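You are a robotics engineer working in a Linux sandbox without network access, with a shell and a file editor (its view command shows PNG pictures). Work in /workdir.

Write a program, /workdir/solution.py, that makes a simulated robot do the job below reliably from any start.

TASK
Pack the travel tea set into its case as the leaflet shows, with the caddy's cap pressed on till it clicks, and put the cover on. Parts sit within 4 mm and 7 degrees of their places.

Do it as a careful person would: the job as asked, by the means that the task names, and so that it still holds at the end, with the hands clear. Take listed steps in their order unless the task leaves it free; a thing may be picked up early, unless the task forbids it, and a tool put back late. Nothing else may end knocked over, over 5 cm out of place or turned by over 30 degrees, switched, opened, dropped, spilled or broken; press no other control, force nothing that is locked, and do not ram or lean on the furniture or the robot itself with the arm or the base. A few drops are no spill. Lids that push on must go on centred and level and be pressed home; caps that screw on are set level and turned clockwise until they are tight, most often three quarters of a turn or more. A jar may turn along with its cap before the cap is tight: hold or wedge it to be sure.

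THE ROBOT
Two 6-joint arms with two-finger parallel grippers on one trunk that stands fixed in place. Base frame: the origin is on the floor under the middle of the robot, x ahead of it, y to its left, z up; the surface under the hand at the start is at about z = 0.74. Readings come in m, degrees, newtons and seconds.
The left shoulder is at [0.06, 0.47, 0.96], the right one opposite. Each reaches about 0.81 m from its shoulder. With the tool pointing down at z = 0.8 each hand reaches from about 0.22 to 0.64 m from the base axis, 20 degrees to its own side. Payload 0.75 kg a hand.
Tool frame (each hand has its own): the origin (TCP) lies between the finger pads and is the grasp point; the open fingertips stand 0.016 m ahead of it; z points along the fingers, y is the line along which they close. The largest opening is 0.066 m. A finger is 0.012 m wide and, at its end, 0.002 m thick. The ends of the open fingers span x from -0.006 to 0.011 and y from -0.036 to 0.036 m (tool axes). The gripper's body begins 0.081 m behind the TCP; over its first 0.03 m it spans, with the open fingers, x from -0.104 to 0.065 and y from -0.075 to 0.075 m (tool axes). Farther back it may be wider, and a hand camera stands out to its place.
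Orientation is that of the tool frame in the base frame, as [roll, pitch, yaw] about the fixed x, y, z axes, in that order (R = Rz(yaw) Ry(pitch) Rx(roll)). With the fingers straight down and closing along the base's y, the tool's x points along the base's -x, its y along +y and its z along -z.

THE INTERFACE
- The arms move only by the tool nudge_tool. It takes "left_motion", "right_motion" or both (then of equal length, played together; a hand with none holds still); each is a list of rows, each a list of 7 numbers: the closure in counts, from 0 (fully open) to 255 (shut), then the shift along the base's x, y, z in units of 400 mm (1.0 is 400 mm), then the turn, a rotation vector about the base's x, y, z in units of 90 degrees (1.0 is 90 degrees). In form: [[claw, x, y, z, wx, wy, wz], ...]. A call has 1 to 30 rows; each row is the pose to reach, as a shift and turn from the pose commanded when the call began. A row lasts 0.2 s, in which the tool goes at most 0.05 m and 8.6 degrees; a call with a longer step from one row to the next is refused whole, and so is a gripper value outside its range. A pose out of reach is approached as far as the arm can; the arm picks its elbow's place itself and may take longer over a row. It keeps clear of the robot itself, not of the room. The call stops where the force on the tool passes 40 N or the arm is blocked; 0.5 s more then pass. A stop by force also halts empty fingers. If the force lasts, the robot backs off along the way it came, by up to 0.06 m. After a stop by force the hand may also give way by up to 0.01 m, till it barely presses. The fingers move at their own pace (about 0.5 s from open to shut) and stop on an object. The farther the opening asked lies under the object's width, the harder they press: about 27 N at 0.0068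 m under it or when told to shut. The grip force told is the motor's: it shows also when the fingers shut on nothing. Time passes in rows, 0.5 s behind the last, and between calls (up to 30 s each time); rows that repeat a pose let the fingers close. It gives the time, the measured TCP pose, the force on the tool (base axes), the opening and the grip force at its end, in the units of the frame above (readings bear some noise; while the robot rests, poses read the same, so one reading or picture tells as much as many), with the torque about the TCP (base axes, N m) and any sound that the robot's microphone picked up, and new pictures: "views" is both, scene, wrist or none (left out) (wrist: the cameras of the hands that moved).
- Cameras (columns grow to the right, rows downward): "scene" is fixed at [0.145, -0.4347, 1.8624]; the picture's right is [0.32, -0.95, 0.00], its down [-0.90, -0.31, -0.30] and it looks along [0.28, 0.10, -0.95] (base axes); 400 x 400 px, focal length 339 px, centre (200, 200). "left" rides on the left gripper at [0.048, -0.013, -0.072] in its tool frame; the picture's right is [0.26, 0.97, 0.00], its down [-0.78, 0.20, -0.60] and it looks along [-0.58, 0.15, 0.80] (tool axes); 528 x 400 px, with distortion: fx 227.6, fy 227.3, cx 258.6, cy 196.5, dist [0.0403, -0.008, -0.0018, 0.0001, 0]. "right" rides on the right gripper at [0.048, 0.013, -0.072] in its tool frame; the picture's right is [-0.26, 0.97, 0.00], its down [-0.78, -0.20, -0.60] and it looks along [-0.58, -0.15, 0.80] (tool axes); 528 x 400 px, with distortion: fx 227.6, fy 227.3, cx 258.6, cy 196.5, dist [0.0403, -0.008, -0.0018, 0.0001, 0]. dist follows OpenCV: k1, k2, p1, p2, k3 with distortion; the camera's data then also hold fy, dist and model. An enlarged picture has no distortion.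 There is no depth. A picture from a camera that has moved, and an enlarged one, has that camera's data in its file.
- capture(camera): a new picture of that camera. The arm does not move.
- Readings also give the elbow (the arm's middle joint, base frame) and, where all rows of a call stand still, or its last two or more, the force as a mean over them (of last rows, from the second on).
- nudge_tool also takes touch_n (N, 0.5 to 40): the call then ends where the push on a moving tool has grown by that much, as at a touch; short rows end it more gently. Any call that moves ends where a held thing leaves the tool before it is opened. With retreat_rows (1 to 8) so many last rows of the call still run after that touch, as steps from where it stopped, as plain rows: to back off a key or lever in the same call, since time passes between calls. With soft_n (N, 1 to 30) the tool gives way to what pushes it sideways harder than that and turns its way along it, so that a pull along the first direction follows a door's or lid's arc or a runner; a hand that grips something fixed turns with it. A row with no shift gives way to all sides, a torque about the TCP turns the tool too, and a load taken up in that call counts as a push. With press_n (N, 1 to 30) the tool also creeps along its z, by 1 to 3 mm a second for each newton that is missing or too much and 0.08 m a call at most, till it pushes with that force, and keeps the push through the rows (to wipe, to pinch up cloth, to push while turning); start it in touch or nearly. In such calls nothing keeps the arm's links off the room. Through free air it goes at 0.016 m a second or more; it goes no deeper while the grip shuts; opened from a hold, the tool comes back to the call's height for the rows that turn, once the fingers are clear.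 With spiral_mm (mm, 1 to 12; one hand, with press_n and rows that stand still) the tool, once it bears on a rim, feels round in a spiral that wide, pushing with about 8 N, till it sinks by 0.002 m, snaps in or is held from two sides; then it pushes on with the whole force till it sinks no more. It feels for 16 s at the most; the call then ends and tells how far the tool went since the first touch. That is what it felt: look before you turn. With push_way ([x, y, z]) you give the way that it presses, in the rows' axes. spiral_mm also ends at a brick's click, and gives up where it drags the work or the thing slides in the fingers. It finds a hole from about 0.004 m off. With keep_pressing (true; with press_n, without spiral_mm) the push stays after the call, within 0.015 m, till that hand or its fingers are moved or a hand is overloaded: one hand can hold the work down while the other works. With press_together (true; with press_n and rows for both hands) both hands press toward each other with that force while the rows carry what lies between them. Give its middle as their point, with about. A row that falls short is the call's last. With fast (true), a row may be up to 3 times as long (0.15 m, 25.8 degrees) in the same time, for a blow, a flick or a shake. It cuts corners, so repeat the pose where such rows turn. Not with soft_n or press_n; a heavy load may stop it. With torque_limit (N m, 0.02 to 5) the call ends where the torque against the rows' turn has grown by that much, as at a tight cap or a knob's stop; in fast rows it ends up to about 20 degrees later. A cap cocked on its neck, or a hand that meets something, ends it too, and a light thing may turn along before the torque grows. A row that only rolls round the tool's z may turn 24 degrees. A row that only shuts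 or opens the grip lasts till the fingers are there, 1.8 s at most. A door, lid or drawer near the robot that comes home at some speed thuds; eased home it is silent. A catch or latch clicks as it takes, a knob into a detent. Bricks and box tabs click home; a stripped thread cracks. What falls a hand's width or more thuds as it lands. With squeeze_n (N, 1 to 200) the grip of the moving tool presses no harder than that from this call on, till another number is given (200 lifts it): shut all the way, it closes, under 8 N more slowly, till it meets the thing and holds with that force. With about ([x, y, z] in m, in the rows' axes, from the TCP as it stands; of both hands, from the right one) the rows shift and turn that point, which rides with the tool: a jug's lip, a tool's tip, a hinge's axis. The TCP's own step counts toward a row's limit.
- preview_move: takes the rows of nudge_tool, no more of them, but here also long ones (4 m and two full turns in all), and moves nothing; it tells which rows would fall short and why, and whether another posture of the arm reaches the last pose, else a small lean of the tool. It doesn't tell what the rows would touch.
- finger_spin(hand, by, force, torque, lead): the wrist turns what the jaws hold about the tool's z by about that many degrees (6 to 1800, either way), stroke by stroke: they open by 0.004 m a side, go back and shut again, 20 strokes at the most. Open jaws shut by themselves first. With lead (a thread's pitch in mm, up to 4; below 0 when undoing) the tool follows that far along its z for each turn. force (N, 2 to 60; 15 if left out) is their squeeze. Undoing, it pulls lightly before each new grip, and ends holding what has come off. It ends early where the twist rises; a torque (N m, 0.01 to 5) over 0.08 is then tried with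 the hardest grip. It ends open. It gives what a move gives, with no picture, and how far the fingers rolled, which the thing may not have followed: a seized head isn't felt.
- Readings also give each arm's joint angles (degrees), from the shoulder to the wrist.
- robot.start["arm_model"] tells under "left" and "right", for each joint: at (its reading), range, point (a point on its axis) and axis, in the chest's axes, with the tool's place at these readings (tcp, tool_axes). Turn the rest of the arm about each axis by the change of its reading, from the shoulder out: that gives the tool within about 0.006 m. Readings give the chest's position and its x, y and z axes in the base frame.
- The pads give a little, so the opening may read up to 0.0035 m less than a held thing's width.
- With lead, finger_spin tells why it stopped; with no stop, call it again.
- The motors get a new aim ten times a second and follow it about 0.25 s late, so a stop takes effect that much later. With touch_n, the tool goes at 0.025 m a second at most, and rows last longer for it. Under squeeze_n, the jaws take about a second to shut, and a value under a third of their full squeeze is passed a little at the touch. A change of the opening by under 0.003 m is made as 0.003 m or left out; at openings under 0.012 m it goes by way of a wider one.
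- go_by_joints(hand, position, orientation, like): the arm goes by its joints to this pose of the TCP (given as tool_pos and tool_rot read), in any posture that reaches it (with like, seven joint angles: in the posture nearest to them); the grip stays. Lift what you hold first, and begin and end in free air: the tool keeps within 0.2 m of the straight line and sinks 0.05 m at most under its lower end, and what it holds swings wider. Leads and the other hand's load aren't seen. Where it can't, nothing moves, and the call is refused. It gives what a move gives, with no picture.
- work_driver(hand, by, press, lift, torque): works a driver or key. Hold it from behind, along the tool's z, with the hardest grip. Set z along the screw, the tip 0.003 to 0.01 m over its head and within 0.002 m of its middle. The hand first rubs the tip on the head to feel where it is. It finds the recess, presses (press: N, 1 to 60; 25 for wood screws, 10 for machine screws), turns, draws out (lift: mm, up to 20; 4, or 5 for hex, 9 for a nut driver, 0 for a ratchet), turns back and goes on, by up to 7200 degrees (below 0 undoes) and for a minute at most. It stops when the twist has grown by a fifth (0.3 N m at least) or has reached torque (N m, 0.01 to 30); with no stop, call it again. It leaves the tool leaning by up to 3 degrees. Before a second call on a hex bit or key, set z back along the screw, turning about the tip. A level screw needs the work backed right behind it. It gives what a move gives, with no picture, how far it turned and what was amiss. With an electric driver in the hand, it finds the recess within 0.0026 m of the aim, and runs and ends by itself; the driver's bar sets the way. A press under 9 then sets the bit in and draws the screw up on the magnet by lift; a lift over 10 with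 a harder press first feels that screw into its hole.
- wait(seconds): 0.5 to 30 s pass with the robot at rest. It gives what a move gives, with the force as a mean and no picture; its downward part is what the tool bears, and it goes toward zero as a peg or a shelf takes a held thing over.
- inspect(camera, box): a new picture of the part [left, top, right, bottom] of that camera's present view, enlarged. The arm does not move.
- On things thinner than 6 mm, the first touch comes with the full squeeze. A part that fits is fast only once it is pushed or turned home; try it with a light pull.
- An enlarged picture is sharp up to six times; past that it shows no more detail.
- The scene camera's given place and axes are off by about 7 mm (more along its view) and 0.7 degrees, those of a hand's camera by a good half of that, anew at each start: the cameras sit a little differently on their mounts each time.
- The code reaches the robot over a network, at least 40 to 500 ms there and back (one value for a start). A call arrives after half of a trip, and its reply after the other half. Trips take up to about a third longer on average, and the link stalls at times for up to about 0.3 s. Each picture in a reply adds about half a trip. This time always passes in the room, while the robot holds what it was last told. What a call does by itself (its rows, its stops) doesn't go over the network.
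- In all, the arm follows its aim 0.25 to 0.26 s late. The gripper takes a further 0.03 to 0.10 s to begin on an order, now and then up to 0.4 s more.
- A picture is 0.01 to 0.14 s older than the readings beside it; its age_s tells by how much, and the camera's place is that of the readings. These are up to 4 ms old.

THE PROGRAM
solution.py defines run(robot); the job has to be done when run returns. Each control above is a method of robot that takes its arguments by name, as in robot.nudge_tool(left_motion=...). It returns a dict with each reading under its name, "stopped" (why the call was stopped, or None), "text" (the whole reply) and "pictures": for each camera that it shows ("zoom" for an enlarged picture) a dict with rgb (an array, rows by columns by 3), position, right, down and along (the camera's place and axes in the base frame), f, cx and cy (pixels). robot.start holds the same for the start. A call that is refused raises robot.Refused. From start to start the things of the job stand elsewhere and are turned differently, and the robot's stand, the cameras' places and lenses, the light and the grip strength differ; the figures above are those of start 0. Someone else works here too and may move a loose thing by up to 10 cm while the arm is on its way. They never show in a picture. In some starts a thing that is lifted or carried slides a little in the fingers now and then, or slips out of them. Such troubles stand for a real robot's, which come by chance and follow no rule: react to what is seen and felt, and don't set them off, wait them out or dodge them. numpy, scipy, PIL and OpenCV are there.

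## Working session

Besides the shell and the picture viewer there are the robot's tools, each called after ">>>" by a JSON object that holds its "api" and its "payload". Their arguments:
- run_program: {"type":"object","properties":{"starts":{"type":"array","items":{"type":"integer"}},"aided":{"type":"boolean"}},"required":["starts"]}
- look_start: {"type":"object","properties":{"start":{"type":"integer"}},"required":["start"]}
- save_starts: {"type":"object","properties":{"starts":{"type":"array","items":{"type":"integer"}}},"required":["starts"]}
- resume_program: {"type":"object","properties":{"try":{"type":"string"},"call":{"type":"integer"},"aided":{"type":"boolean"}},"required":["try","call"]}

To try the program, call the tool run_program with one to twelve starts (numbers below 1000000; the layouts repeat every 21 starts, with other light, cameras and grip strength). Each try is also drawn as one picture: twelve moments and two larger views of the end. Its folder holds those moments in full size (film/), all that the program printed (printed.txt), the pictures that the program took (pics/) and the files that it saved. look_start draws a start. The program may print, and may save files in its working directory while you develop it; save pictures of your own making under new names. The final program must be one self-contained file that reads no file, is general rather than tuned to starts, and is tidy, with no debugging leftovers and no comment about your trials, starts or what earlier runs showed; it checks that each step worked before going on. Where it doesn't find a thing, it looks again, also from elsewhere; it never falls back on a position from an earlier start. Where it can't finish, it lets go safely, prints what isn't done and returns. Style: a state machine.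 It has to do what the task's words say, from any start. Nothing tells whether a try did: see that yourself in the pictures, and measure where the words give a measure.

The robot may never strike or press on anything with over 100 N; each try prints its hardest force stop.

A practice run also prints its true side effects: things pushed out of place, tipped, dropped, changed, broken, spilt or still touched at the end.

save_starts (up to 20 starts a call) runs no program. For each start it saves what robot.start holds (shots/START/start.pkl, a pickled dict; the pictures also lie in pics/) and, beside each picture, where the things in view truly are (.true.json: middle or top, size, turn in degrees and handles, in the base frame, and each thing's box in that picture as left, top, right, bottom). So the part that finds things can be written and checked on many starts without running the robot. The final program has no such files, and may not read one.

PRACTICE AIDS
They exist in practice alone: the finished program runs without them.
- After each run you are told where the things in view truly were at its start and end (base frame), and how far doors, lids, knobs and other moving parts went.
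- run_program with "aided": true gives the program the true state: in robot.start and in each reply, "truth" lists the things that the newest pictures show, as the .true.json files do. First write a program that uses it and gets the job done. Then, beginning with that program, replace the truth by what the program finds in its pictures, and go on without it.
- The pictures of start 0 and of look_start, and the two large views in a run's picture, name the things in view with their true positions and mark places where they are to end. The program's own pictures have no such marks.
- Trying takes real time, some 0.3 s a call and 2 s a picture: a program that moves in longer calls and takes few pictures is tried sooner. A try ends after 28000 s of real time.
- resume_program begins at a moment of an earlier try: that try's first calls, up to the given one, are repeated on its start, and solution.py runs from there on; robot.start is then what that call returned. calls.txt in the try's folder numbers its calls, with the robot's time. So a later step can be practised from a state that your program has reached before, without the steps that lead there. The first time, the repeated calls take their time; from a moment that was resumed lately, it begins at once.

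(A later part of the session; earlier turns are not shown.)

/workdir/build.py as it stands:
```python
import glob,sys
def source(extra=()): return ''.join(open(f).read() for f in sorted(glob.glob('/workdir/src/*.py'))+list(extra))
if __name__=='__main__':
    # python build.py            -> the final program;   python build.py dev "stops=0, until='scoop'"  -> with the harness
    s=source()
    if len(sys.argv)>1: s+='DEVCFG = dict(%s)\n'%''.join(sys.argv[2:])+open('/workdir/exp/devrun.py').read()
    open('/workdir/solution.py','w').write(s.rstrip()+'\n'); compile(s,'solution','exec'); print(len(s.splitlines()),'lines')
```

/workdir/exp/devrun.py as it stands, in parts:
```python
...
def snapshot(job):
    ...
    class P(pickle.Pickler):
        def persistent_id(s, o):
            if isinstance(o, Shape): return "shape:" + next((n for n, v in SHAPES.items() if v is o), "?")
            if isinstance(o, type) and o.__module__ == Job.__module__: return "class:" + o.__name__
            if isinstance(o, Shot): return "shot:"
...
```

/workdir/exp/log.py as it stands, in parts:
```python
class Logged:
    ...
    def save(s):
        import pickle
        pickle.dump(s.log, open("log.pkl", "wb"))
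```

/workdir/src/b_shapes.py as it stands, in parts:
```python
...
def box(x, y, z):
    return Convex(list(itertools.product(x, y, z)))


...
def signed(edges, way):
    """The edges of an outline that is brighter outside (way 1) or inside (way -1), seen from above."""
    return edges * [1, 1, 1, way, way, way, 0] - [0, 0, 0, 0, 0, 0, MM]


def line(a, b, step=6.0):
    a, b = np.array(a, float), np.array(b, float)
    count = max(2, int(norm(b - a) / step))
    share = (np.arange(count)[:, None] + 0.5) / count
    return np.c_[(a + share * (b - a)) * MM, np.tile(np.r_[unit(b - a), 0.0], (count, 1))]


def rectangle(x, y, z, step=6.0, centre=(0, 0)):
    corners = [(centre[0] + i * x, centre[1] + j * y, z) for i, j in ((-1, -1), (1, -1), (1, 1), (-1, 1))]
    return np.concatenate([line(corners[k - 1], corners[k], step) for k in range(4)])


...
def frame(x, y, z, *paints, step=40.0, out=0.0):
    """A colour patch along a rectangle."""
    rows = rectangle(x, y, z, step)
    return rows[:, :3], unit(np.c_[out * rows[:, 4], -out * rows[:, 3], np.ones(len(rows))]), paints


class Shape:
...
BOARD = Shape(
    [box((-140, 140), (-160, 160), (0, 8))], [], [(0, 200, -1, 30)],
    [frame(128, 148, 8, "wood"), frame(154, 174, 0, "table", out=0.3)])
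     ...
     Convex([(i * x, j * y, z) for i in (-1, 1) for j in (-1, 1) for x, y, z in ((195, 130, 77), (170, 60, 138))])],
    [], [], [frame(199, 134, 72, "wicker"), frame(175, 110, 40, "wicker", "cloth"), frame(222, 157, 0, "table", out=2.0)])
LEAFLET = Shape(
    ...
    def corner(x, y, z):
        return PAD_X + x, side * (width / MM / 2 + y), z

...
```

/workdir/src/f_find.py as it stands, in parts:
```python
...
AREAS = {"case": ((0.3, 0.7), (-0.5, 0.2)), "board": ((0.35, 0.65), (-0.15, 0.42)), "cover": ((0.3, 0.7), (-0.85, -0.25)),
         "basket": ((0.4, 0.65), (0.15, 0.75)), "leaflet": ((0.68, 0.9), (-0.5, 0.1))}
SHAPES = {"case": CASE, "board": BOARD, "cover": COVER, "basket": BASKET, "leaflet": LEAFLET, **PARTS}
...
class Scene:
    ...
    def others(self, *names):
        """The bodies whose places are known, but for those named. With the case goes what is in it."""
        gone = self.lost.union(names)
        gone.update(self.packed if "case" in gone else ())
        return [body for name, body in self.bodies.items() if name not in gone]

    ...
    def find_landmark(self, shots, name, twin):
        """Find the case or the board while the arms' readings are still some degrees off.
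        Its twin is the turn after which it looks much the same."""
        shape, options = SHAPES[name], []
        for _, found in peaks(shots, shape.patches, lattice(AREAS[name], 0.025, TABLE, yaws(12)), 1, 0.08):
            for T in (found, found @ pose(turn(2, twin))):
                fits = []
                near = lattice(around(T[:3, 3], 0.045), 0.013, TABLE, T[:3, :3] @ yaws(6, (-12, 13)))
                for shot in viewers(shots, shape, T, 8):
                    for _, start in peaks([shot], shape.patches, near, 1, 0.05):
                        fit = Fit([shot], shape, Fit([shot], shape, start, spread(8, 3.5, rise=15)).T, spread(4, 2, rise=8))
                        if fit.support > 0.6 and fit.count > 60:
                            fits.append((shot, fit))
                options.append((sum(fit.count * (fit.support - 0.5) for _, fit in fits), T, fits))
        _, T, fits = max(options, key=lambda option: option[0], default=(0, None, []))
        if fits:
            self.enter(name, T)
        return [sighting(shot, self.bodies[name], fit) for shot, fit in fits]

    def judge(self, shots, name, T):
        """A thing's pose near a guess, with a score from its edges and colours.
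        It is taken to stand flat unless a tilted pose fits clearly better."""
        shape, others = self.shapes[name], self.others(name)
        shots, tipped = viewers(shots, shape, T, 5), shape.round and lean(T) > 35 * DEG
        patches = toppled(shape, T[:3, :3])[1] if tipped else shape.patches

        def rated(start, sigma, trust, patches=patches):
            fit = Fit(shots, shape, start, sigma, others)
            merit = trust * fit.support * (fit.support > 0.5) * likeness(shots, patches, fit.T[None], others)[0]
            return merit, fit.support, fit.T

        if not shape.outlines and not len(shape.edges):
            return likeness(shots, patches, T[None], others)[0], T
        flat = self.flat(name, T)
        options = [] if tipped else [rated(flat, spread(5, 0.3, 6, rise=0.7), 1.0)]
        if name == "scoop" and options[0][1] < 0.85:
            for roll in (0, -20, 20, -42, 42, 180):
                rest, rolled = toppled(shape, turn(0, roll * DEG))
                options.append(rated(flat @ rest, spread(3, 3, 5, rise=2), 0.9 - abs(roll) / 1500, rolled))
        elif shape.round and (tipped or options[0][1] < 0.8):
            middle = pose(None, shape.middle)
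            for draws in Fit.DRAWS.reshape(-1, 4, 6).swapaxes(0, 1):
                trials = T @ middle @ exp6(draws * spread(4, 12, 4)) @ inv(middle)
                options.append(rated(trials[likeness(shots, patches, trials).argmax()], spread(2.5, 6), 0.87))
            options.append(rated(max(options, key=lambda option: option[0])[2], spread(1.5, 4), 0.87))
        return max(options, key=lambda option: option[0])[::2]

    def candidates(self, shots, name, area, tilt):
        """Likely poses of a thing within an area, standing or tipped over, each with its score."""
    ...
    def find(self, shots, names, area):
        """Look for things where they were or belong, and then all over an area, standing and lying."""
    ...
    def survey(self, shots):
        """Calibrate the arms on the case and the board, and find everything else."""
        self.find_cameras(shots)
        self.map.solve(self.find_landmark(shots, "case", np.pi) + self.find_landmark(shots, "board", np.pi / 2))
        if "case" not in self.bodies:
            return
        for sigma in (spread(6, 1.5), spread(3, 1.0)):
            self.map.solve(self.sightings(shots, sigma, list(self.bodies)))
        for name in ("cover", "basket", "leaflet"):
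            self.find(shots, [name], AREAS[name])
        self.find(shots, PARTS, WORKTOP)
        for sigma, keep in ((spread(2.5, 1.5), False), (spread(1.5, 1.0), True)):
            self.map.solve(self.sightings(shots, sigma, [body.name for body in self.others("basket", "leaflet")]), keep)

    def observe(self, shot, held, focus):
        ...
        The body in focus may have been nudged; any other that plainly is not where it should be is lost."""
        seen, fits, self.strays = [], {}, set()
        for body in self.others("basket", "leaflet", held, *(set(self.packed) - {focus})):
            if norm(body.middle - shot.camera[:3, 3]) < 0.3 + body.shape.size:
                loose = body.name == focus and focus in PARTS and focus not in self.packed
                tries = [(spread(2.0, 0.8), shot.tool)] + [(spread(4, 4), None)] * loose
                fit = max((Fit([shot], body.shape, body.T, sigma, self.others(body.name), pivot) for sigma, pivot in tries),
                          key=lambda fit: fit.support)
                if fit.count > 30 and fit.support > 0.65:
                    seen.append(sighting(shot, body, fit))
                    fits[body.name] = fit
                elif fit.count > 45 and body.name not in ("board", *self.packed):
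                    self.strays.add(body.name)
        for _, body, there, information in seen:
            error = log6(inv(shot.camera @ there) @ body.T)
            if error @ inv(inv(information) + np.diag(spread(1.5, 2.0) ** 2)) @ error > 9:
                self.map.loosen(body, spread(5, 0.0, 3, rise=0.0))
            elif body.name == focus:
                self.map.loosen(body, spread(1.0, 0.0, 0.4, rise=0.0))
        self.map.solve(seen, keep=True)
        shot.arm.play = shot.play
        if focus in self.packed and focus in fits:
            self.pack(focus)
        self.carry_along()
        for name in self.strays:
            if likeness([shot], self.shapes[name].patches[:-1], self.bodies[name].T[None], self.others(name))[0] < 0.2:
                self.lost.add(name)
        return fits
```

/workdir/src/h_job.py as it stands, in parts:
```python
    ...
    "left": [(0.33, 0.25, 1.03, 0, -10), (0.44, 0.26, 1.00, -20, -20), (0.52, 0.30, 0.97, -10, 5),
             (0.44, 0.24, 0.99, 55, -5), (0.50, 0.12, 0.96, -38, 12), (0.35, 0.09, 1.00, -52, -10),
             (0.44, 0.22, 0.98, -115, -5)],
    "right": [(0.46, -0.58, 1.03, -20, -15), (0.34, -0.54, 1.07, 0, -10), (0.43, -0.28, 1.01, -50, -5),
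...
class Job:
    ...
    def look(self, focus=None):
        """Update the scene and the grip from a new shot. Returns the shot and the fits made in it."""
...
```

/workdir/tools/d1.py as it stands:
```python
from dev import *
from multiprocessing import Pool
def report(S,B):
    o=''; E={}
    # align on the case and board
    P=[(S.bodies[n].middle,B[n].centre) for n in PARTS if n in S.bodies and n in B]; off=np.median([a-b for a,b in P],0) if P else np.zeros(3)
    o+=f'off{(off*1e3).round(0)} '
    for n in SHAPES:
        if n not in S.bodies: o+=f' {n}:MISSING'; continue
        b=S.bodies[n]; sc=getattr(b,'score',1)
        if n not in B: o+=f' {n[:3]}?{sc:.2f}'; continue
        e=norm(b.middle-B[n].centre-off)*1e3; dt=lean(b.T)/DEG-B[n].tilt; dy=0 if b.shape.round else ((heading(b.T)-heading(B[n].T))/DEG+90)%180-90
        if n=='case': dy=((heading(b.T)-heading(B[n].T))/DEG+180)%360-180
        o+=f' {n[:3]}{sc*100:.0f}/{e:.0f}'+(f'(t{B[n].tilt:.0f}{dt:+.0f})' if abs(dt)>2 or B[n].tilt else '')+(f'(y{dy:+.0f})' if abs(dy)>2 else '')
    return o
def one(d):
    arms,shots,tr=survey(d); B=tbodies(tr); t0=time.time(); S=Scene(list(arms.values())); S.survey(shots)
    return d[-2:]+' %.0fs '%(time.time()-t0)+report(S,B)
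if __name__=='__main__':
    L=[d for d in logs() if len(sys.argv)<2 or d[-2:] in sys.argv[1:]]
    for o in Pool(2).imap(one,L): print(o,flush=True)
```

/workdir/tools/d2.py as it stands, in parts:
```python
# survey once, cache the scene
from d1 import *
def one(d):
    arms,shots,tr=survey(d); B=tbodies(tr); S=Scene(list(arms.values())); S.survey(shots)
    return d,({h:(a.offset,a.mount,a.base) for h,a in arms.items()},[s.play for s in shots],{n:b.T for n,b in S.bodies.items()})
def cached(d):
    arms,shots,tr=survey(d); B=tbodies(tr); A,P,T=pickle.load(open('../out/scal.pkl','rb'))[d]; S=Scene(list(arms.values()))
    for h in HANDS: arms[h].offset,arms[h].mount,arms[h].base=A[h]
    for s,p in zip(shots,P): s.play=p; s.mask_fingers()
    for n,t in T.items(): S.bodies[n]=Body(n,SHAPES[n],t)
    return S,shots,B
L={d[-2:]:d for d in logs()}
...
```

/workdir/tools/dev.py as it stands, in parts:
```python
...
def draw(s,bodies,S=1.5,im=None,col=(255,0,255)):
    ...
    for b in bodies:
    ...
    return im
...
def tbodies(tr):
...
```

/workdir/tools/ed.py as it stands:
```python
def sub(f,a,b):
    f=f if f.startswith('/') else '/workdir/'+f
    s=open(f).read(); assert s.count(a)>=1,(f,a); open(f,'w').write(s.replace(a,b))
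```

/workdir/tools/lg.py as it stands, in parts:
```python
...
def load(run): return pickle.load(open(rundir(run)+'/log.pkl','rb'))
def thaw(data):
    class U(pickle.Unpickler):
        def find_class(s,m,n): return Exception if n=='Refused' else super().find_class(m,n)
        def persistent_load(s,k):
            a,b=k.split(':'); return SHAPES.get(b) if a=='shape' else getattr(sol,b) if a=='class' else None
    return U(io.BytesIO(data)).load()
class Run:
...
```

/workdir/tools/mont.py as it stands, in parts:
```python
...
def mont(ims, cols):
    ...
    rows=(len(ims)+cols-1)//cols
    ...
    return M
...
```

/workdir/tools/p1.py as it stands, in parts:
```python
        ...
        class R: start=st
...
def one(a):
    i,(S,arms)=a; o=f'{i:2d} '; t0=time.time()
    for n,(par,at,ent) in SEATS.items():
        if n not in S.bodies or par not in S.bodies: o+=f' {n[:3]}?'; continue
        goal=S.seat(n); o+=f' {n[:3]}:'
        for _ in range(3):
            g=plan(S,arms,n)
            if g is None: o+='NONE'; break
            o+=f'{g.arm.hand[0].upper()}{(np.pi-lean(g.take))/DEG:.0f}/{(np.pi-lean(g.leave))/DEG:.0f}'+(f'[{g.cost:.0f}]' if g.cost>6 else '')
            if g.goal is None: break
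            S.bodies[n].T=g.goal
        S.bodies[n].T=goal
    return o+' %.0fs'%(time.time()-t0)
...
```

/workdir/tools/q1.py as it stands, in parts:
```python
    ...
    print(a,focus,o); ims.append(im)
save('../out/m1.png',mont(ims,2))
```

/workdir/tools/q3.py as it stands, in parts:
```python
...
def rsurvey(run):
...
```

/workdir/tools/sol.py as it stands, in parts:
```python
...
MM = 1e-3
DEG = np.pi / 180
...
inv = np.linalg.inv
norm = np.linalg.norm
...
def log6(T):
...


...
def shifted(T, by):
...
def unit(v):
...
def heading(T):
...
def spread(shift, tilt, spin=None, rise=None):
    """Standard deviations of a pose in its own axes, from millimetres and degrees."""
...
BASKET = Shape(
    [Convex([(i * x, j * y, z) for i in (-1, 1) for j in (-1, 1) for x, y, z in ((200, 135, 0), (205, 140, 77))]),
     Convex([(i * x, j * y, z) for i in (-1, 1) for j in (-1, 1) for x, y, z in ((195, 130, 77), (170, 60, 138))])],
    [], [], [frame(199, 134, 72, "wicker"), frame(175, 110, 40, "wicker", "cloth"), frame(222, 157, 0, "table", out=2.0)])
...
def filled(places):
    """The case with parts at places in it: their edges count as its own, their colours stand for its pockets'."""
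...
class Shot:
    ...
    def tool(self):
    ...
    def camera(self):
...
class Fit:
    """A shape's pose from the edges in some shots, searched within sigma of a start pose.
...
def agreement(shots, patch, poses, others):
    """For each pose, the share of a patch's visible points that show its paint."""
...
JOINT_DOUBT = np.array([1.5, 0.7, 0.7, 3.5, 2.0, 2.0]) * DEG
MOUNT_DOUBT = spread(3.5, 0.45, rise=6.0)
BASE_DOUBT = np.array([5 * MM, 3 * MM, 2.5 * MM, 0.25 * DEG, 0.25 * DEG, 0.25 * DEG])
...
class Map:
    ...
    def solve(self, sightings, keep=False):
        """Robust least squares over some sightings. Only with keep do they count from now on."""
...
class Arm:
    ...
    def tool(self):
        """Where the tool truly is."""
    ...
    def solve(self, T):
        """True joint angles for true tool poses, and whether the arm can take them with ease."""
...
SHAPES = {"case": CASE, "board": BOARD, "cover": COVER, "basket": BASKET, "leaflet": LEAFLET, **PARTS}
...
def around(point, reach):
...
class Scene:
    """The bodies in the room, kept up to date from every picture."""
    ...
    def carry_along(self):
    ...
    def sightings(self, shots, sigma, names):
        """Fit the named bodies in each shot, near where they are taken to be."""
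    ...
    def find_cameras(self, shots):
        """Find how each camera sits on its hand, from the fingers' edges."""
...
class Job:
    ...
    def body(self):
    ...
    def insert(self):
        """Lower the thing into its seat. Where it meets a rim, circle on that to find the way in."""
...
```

```bash
cd /workdir && python - <<'EOF'
import sys; sys.path.insert(0,'tools')
from ed import sub
f='src/b_shapes.py'
sub(f,'''    [box((-140, 140), (-160, 160), (0, 8))], [], [(0, 200, -1, 30)],''','''    [box((-140, 140), (-160, 160), (0, 8))], [signed(rectangle(140, 160, 8), -1)], [],''')
sub(f,'''    [], [], [frame(199, 134, 72, "wicker"), frame(175, 110, 40, "wicker", "cloth"), frame(222, 157, 0, "table", out=2.0)])''',
'''    [signed(rectangle(205, 140, 75, 8, corner=20), -1)], [],
    [frame(199, 134, 72, "wicker"), frame(175, 110, 40, "wicker", "cloth"), frame(222, 157, 0, "table", out=2.0)],
    walls=[box((-150, 150), (-60, 60), (0, 100))])''')
sub(f,'''def rectangle(x, y, z, step=6.0, centre=(0, 0)):
    corners = [(centre[0] + i * x, centre[1] + j * y, z) for i, j in ((-1, -1), (1, -1), (1, 1), (-1, 1))]
    return np.concatenate([line(corners[k - 1], corners[k], step) for k in range(4)])''',
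'''def rectangle(x, y, z, step=6.0, centre=(0, 0), corner=0.0):
    """The sides of a rectangle, but for some length at each corner."""
    ends = np.array([(centre[0] + i * x, centre[1] + j * y, z) for i, j in ((-1, -1), (1, -1), (1, 1), (-1, 1))])
    return np.concatenate([line(a + corner * unit(b - a), b - corner * unit(b - a), step)
                           for a, b in zip(np.roll(ends, 1, 0), ends)])''')
f='src/f_find.py'
sub(f,'''        self.map.solve(self.find_landmark(shots, "case", np.pi) + self.find_landmark(shots, "board", np.pi / 2))''',
'''        self.map.solve([entry for name, twin in (("case", np.pi), ("board", np.pi / 2), ("basket", np.pi / 2))
                        for entry in self.find_landmark(shots, name, twin)])''')
sub(f,'''        for name in ("cover", "basket", "leaflet"):
            self.find(shots, [name], AREAS[name])''','''        for name in ("board", "basket", "cover", "leaflet"):
            if name not in self.bodies:
                self.find(shots, [name], AREAS[name])''')
sub(f,'''[body.name for body in self.others("basket", "leaflet")]), keep)''','''[body.name for body in self.others("leaflet")]), keep)''')
sub(f,'''"""Find the case or the board while''','''"""Find the case, the board or the basket while''')
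sub(f,'''"""Calibrate the arms on the case and the board, and find everything else."""''','''"""Calibrate the arms on the big things, and find everything else."""''')
sub('tools/d1.py',"o+=f' {n[:3]}{sc*100:.0f}/{e:.0f}'","e=norm((b.middle-B[n].centre-off)[:2])*1e3 if n=='basket' else e; o+=f' {n[:3]}{e:.0f}'")
sub('tools/d1.py',"o+=f' {n[:3]}?{sc:.2f}'","o+=f' {n[:3]}?'")
sub('tools/d1.py',"""    o+=f'off{(off*1e3).round(0)} '""","""    o+=f'off{(off*1e3).round(0)} '
    o+=' '.join('%.0f'%np.sum((np.r_[a.offset/JOINT_DOUBT,log6(inv(a.given_base)@a.base)/BASE_DOUBT,log6(inv(a.given_mount)@a.mount)/MOUNT_DOUBT])**2) for a,p in S.map.mean if p=='base')""")
EOF
cd tools; python q3.py 019_start0 019_start16 019_start1 019_start3; timeout 500 python d1.py
```

```text
019_start0 104s off[ 6. -3. -0.] 22 5 cas4 boa1 cov8 bas13 lea6(y-2) sco2 gre1 blu1 whi2 bla1 pot2 pitcher:MISSING cad3 cap1 inf1 lid2 LOST {'pitcher'}
019_start16 44s off[ 3.  4. -0.] 16 5 cas4 boa1 cov7 bas61 lea4 sco2(t42+7) gre1 blu1 whi2 bla1 pot2 pit2 cad2 cap1 inf1 lid0 LOST set()
019_start1 60s off[-3.  2.  0.] 8 5 cas2 boa1 cov2 bas1 lea3 sco1 gre1 blu1 whi3(t64-2) bla0 pot1 pit1 cad1 cap1 inf1 lid1 LOST set()
019_start3 30s off[-2.  5. -0.] 6 5 cas2 boa1 cov5 bas152 lea4 sco1 gre1 blu1 whi2(t21-2) bla1 pot1 pit1 cad1 cap1 inf1 lid0 LOST set()
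21 39s off[ 3. -2.  0.] 10 8 cas3 boa1 cov6 bas3 lea? sco1 gre1 blu1 whi2 bla1 pot2 pit2 cad2 cap1 inf1 lid2
22 48s off[-2.  3.  0.] 6 5 cas1 boa1 cov2 bas1 lea2 sco1 gre1 blu1 whi3(t64-2) bla0 pot1 pit1 cad1 cap1 inf1 lid0
23 46s off[ 8.  0. -0.] 11 6 cas1 boa1 cov3 bas61 lea? sco1 gre2 blu1 whi1 bla1 pot1 pit1 cad2 cap1 inf1 lid1
24 48s off[-0.  2. -0.] 4 5 cas1 boa1 cov2 bas1 lea3(y-2) sco1 gre1 blu0 whi1(t21-1) bla1 pot1 pit0 cad1 cap1 inf1 lid1
25 45s off[1. 0. 0.] 6 6 cas2 boa1 cov3 bas1 lea3 sco0 gre1 blu1 whi1 bla0 pot1 pit0 cad1 cap1 inf1 lid1
26 68s off[-1.  4. -0.] 5 11 cas2 boa1 cov4 bas1 lea3(y-2) sco1 gre1 blu1 whi2(t64-1) bla1 pot1 pit1 cad0 cap1 inf1 lid0
27 95s off[-3.  0. -0.] 2 8 cas1 boa1 cov3 bas1 lea6 sco1 gre0 blu1 whi0 bla1 pot1 pit1 cad1 cap1 inf1 lid1
28 54s off[0. 0. 0.] 6 7 cas2 boa1 cov2 bas1 lea5 sco0 gre1 blu1 whi1 bla1 pot0 pit1 cad1 cap1 inf1 lid1
29 47s off[-1. -0. -0.] 8 4 cas2 boa1 cov2 bas1 lea9 sco1 gre0 blu1 whi1 bla0 pot1 pit1 cad1 cap1 inf1 lid1
30 51s off[-1.  0.  0.] 4 5 cas1 boa1 cov1 bas31 lea4 sco0 gre0 blu1 whi0 bla1 pot0 pit1 cad1 cap1 inf1 lid1
31 50s off[-0.  2.  0.] 4 3 cas2 boa1 cov3 bas2 lea? sco1 gre1 blu1 whi1 bla1 pot1 pit1(t14-1) cad1 cap1 inf1 lid0
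32 47s off[-1.  1. -0.] 4 3 cas2 boa1 cov2 bas0 lea5 sco1 gre0 blu1 whi0(t18-0) bla1 pot1 pit1(t15-1) cad0 cap1 inf1 lid1
Still running in the background as job /tmp/bash_jobs.1000/f97551d290ef (pid 5562).
```

```bash
cd /workdir/tools && sleep 60; cat /tmp/bash_jobs.1000/f97551d290ef/stdout | tail -4; cat > q4.py <<'EOF'
from q3 import *
arms,shots,tr=rsurvey(sys.argv[1]); B=tbodies(tr); S=Scene(list(arms.values()))
def rep(tag,seen=()):
    print(tag,' '.join('%d%s%.0f'%(shots.index(s),b.name[:2],norm(log6(inv(s.camera@T)@b.T)[:3])/MM) for s,b,T,I in seen if b.name in('case','board','basket') and s.arm.hand=='left'),[ (b.T-B[n].T)[:2,3].round(3).tolist() for n,b in S.bodies.items() if n in B])
    for arm in [arms['left']]: print('   ',arm.offset/DEG,log6(inv(arm.given_base)@arm.base)/[MM,MM,MM,DEG,DEG,DEG],log6(inv(arm.given_mount)@arm.mount)/[MM,MM,MM,DEG,DEG,DEG])
S.find_cameras(shots); rep('cam'); seen=S.find_landmark(shots,"case",np.pi)+S.find_landmark(shots,"board",np.pi/2)+S.find_landmark(shots,"basket",np.pi/2); rep('raw'); S.map.solve(seen); rep('land',seen)
for sigma in (spread(6,1.5),spread(3,1.0)): seen=S.sightings(shots,sigma,list(S.bodies)); S.map.solve(seen); rep('s',seen)
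save('../out/m1.png',mont([draw(shots[i],list(S.bodies.values()),.9) for i in (0,1,3,4,5,6)],3))
EOF
python q4.py 019_start3; python q4.py 019_start0
```

```text
29 47s off[-1. -0. -0.] 8 4 cas2 boa1 cov2 bas1 lea9 sco1 gre0 blu1 whi1 bla0 pot1 pit1 cad1 cap1 inf1 lid1
30 51s off[-1.  0.  0.] 4 5 cas1 boa1 cov1 bas31 lea4 sco0 gre0 blu1 whi0 bla1 pot0 pit1 cad1 cap1 inf1 lid1
31 50s off[-0.  2.  0.] 4 3 cas2 boa1 cov3 bas2 lea? sco1 gre1 blu1 whi1 bla1 pot1 pit1(t14-1) cad1 cap1 inf1 lid0
32 47s off[-1.  1. -0.] 4 3 cas2 boa1 cov2 bas0 lea5 sco1 gre0 blu1 whi0(t18-0) bla1 pot1 pit1(t15-1) cad0 cap1 inf1 lid1
cam  []
    [0. 0. 0. 0. 0. 0.] [0. 0. 0. 0. 0. 0.] [ 2.92 -1.63  6.05 -0.1   0.08  0.23]
raw  [[0.009, -0.016], [-0.013, -0.018], [-0.123, 0.052]]
    [0. 0. 0. 0. 0. 0.] [0. 0. 0. 0. 0. 0.] [ 2.92 -1.63  6.05 -0.1   0.08  0.23]
land 5ca1 4ca17 6ca11 5bo1 6bo1 4bo2 0bo14 1bo2 3ba4 1ba5 [[-0.0, 0.005], [-0.002, 0.006], [-0.146, 0.007]]
    [ 0.44 -0.67  0.96 -0.67  1.25 -0.49] [ 3.38  1.79  0.53 -0.17 -0.06  0.01] [ 2.8  -1.28  6.    0.11  0.2   0.3 ]
s 5ca0 4ca14 6ca3 5bo2 6bo1 4bo2 0bo1 1bo1 3bo2 2bo5 3ba10 2ba8 0ba4 1ba3 [[-0.001, 0.005], [-0.004, 0.006], [-0.15, 0.009]]
    [ 0.46 -0.53  0.6  -0.85  1.61 -0.72] [ 3.75  3.41  0.65 -0.13 -0.13  0.01] [ 3.16 -1.1   5.98  0.19 -0.01  0.31]
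s 5ca1 4ca2 6ca1 5bo1 6bo0 4bo1 0bo1 1bo1 3bo1 2bo2 3ba4 2ba1 0ba4 1ba1 [[-0.001, 0.005], [-0.005, 0.006], [-0.153, 0.009]]
    [ 0.39 -0.38  0.12 -0.82  2.08 -0.67] [ 4.07  3.57  1.09 -0.07  0.05  0.01] [ 2.86 -1.44  6.02  0.01  0.14  0.26]
cam  []
    [0. 0. 0. 0. 0. 0.] [0. 0. 0. 0. 0. 0.] [ 4.55  0.87  4.09 -0.05 -0.15 -0.07]
raw  [[0.008, -0.022], [-0.003, -0.0], [-0.06, -0.009]]
    [0. 0. 0. 0. 0. 0.] [0. 0. 0. 0. 0. 0.] [ 4.55  0.87  4.09 -0.05 -0.15 -0.07]
land 6bo2 5bo1 0ba19 3ba38 1ba19 [[0.002, -0.003], [0.011, -0.001], [-0.019, -0.013]]
    [ 1.13 -0.36 -0.33  0.12 -3.75 -1.63] [-5.1  -6.45 -4.16 -0.03 -0.41  0.03] [ 5.73  3.26  3.84  1.71 -0.81  0.16]
s 5ca1 6ca3 6bo2 5bo0 4bo2 0ba5 3ba8 1ba18 6ba5 2ba8 4ba9 [[0.003, -0.005], [0.009, -0.003], [-0.014, -0.004]]
    [-0.18  0.87 -1.7   1.84 -2.84 -2.97] [-4.52 -2.64 -1.41 -0.72  0.58 -0.01] [ 5.43  2.14  3.91  0.92 -0.68  0.01]
s 5ca0 6ca3 6bo1 5bo1 4bo2 0ba2 3ba9 6ba3 1ba13 2ba2 4ba6 [[0.002, -0.004], [0.007, -0.002], [-0.012, -0.002]]
    [-0.2   0.53 -1.29  1.48 -2.93 -3.14] [-4.5  -1.3  -1.83 -0.46  0.44 -0.01] [ 5.24  2.05  3.91  0.85 -0.58  0.  ]
```

```bash
cd /workdir && python - <<'EOF'
import sys; sys.path.insert(0,'tools')
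from ed import sub
f='src/f_find.py'
sub(f,'''        self.map.solve([entry for name, twin in (("case", np.pi), ("board", np.pi / 2), ("basket", np.pi / 2))
                        for entry in self.find_landmark(shots, name, twin)])''','''        self.map.solve(self.find_landmark(shots, "case", np.pi) + self.find_landmark(shots, "board", np.pi / 2))''')
sub(f,'''        for name in ("board", "basket", "cover", "leaflet"):
            if name not in self.bodies:
                self.find(shots, [name], AREAS[name])''','''        for name in ("cover", "basket", "leaflet"):
            self.find(shots, [name], AREAS[name])''')
sub(f,'''[body.name for body in self.others("leaflet")]), keep)''','''[body.name for body in self.others("basket", "leaflet")]), keep)''')
sub(f,'''"""Find the case, the board or the basket while''','''"""Find the case or the board while''')
sub(f,'''"""Calibrate the arms on the big things, and find everything else."""''','''"""Calibrate the arms on the case and the board, and find everything else."""''')
sub(f,'"basket": ((0.4, 0.65), (0.15, 0.75))','"basket": ((0.46, 0.66), (0.15, 0.75))')
sub(f,"rated(flat, spread(5, 0.3, 6, rise=0.7), 1.0)]",'rated(flat, spread(15 if name == "basket" else 5, 0.3, 6, rise=0.7), 1.0)]')
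EOF
cd tools; cat > q5.py <<'EOF'
from d2 import *
def one(k):
    S,shots,B=cached(L[k]); S.bodies={n:b for n,b in S.bodies.items() if n in('case','board','cover')}
    if 'basket' not in B: return ''
    c=S.candidates(shots,'basket',AREAS['basket'],0); T0=B['basket'].T
    return k+' true %s %.2f %s'%(T0[:2,3],S.judge(shots,'basket',T0)[0],[agreement(shots,p,T0[None],S.others()).round(2)[0] for p in BASKET.patches])+''.join(' | %.2f %s %.0f'%(s,((T-T0)[:2,3]/MM).round(0),(heading(T)/DEG+90)%180-90) for s,T,n in sorted(c,key=lambda e:-e[0]))
for o in Pool(2).imap(one,L): print(o)
EOF
python q5.py
```

```text
21 true [0.5 0.3] 0.62 [np.float64(0.73), np.float64(0.91), np.float64(0.77)] | 0.62 [ 8. -2.] -1
22 true [0.5 0.5] 0.70 [np.float64(0.82), np.float64(0.88), np.float64(0.88)] | 0.70 [-2.  2.] -0 | 0.41 [55.  2.] -0 | 0.35 [129.   2.] -0 | 0.35 [26. 68.] 90
23 true [0.5 0.3] 0.52 [np.float64(0.71), np.float64(0.9), np.float64(0.81)] | 0.61 [ 8. -3.] -0
24 true [0.55 0.45] 0.66 [np.float64(0.83), np.float64(0.9), np.float64(0.86)] | 0.68 [-0.  3.] -0 | 0.43 [-93.   3.] -0 | 0.43 [-65.  69.] -90 | 0.37 [55.  4.] -0
25 true [0.5 0.5] 0.68 [np.float64(0.8), np.float64(0.89), np.float64(0.86)] | 0.68 [-0.  3.] 0 | 0.41 [66. 68.] -90 | 0.39 [58.  4.] 0 | 0.00 [126.   4.] 0
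26 true [0.5 0.5] 0.67 [np.float64(0.82), np.float64(0.9), np.float64(0.88)] | 0.67 [-1.  6.] 0 | 0.40 [58.  5.] 0 | 0.36 [26. 72.] -90 | 0.00 [130.   5.] -0
27 true [0.5 0.5] 0.67 [np.float64(0.82), np.float64(0.89), np.float64(0.72)] | 0.65 [1. 2.] -1 | 0.39 [-64.  68.] 90 | 0.38 [58.  1.] -1 | 0.00 [131.   0.] -1
28 true [0.5 0.6] 0.58 [np.float64(0.87), np.float64(0.83), np.float64(0.65)] | 0.58 [ 2. -0.] -0 | 0.35 [69. 67.] 90 | 0.31 [68. 66.] 90 | 0.00 [134.  -1.] -1
29 true [0.5 0.5] 0.71 [np.float64(0.75), np.float64(0.86), np.float64(0.89)] | 0.71 [-4.  3.] 0 | 0.47 [62. 69.] -90 | 0.41 [54.  4.] 0 | 0.36 [-11.  68.] -90
30 true [0.5 0.5] 0.70 [np.float64(0.88), np.float64(0.91), np.float64(0.89)] | 0.70 [1. 2.] -0 | 0.39 [59.  1.] -1 | 0.36 [64. 65.] 89 | 0.00 [127.   1.] -1
31 true [0.5 0.4] 0.77 [np.float64(0.85), np.float64(0.93), np.float64(0.9)] | 0.77 [-2.  4.] 0
32 true [0.5 0.5] 0.67 [np.float64(0.86), np.float64(0.9), np.float64(0.81)] | 0.67 [1. 3.] -0 | 0.38 [67. 68.] 90 | 0.37 [59.  3.] -0 | 0.00 [104.  68.] 90
33 true [0.5 0.5] 0.64 [np.float64(0.82), np.float64(0.89), np.float64(0.66)] | 0.63 [6. 2.] -0 | 0.38 [74. 66.] 90 | 0.37 [-59.  67.] 90 | 0.32 [92.  1.] -0
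35 true [0.5 0.5] 0.72 [np.float64(0.57), np.float64(0.84), np.float64(0.87)] | 0.72 [ 4. -4.] -1 | 0.41 [63. -4.] -1 | 0.00 [70. 44.] 89
37 true [0.5 0.4] 0.70 [np.float64(0.83), np.float64(0.91), np.float64(0.86)] | 0.70 [3. 1.] 0
40 true [0.5 0.5] 0.61 [np.float64(0.57), np.float64(0.87), np.float64(0.81)] | 0.61 [ 4. -2.] -0 | 0.35 [69. 62.] 90 | 0.34 [63. -3.] -0 | 0.00 [-62.  45.] 90
```

```bash
cd /workdir && python - <<'EOF'
import sys; sys.path.insert(0,'tools')
from ed import sub
sub('src/h_job.py','''(0.44, 0.24, 0.99, 55, -5), (0.50, 0.12, 0.96, -38, 12), (0.35, 0.09, 1.00, -52, -10),
             (0.44, 0.22, 0.98, -115, -5)],''','''(0.44, 0.24, 0.99, 55, -5), (0.40, 0.13, 0.99, -5, -15), (0.32, 0.05, 1.02, -10, -10),
             (0.50, 0.12, 0.96, -38, 12), (0.35, 0.09, 1.00, -52, -10), (0.44, 0.22, 0.98, -115, -5)],''')
sub('exp/devrun.py','''next((n for n, v in SHAPES.items() if v is o), "?")''','''next((n for n, v in SHAPES.items() if v is o), "case")''')
sub('tools/lg.py','''    return U(io.BytesIO(data)).load()''','''    j=U(io.BytesIO(data)).load(); S=j.scene
    if S.packed: S.shapes=dict(SHAPES); S.shapes['case']=S.bodies['case'].shape=filled(S.packed)
    return j''')
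EOF
cd tools; cat > q6.py <<'EOF'
from lg import *
for a in sys.argv[1:]:
    run,i=a.split(':'); i=int(i); R=Run(run); job,focus,shot=R.look(i); S=job.scene; S.lost=set()
    if job.grip is not None: S.bodies[job.name].T=shot.tool@inv(job.grip)
    b=S.bodies['case']; t0=time.time(); f=Fit([shot],b.shape,b.T,spread(2,.8),S.others('case'),shot.tool); t1=time.time()-t0
    o='%s n%d sup %.2f d %s sd %s %.2fs'%(a,f.count,f.support,(log6(inv(b.T)@f.T)[:3]/MM).round(1),(np.sqrt(np.diag(inv(f.information+1e-3*np.eye(6))))[:3]/MM).round(1),t1)
    T0=b.T
    for d in ([.02,0],[0,.034],[-.05,.06],[.07,.07]):
        b.T=shifted(T0,d+[0]); S.carry_along(); g=Fit([shot],b.shape,b.T,spread(2,.8),S.others('case'),shot.tool); t0=time.time()
        S.find([shot],['case'],around(b.T[:3,3],.13)); o+=' | %d/%.2f %s'%(g.count,g.support,'LOST' if S.lost else '%.0fmm %.0fs'%(norm((b.T-T0)[:3,3])/MM,time.time()-t0)); S.lost=set()
    print(o,flush=True)
EOF
python q6.py 019_start1:470 019_start1:485 019_start3:649 019_start0:420 019_start3:539 019_start3:274; python p1.py 16 19
```

```text
019_start1:470 n57 sup 0.87 d [-2.1 -0.5  1.7] sd [0.1 0.4 0.5] 0.21s | 85/0.17 LOST | 84/0.25 LOST | 45/0.12 LOST | 260/0.12 LOST
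019_start1:485 n673 sup 0.82 d [-0.4 -0.1  0.7] sd [0.1 0.3 0.3] 0.17s | 678/0.28 1mm 0s | 660/0.28 1mm 1s | 507/0.18 1mm 1s | 601/0.16 1mm 1s
019_start3:649 n74 sup 0.89 d [-0.3  1.1  1.3] sd [0.1 0.3 0.3] 0.09s | 111/0.20 LOST | 108/0.20 LOST | 31/0.10 LOST | 310/0.14 LOST
019_start0:420 n175 sup 0.91 d [-0.7  0.   0.3] sd [0.3 0.4 0.6] 0.11s | 227/0.27 1mm 0s | 207/0.15 1mm 0s | 117/0.17 LOST | 452/0.15 1mm 1s
019_start3:539 n233 sup 0.66 d [ 0.5 -1.9  2.7] sd [0.2 0.1 0.2] 0.14s | 290/0.21 LOST | 234/0.27 LOST | 128/0.31 LOST | 200/0.21 LOST
019_start3:274 n279 sup 0.84 d [ 0.  -1.5  1.3] sd [0.1 0.1 0.2] 0.07s | 353/0.27 1mm 0s | 353/0.33 1mm 0s | 255/0.14 1mm 0s | 274/0.18 1mm 0s
16  sco:NONE gre:R0/0 blu:L0/0R0/0 whi:R0/0 bla:R18/18 pot:L46/46[10]R0/0 pit:L18/18R0/0 cad:R33/33 cap:L9/9R0/0 inf:R18/18 lid:L0/0R0/0 cov:R0/0 5s
19  sco:L9/9[6]R9/9 gre:R18/18 blu:L9/9R0/0 whi:R0/0 bla:L0/0R0/0 pot:L26/26R0/0 pit:L0/0R0/0 cad:L40/40[7]R0/0 cap:L0/0R0/0 inf:R33/33 lid:L0/0R0/0 cov:R0/0 5s
```

```bash
cd /workdir && python - <<'EOF'
import sys; sys.path.insert(0,'tools')
from ed import sub
f='src/f_find.py'
sub(f,"if fit.count > 30 and fit.support > 0.65:","if fit.count > 30 and fit.support > 0.58 + 3 / fit.count:")
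sub(f,'''elif fit.count > 45 and body.name not in ("board", *self.packed):''','''elif fit.count > 30 and fit.support < 0.48 and body.name not in ("board", *self.packed):''')
sub(f,'''        for name in self.strays:
            if likeness''','''        for name in self.strays - {"case"}:
            if likeness''')
EOF
python build.py dev ""
```

```text
1900 lines
```

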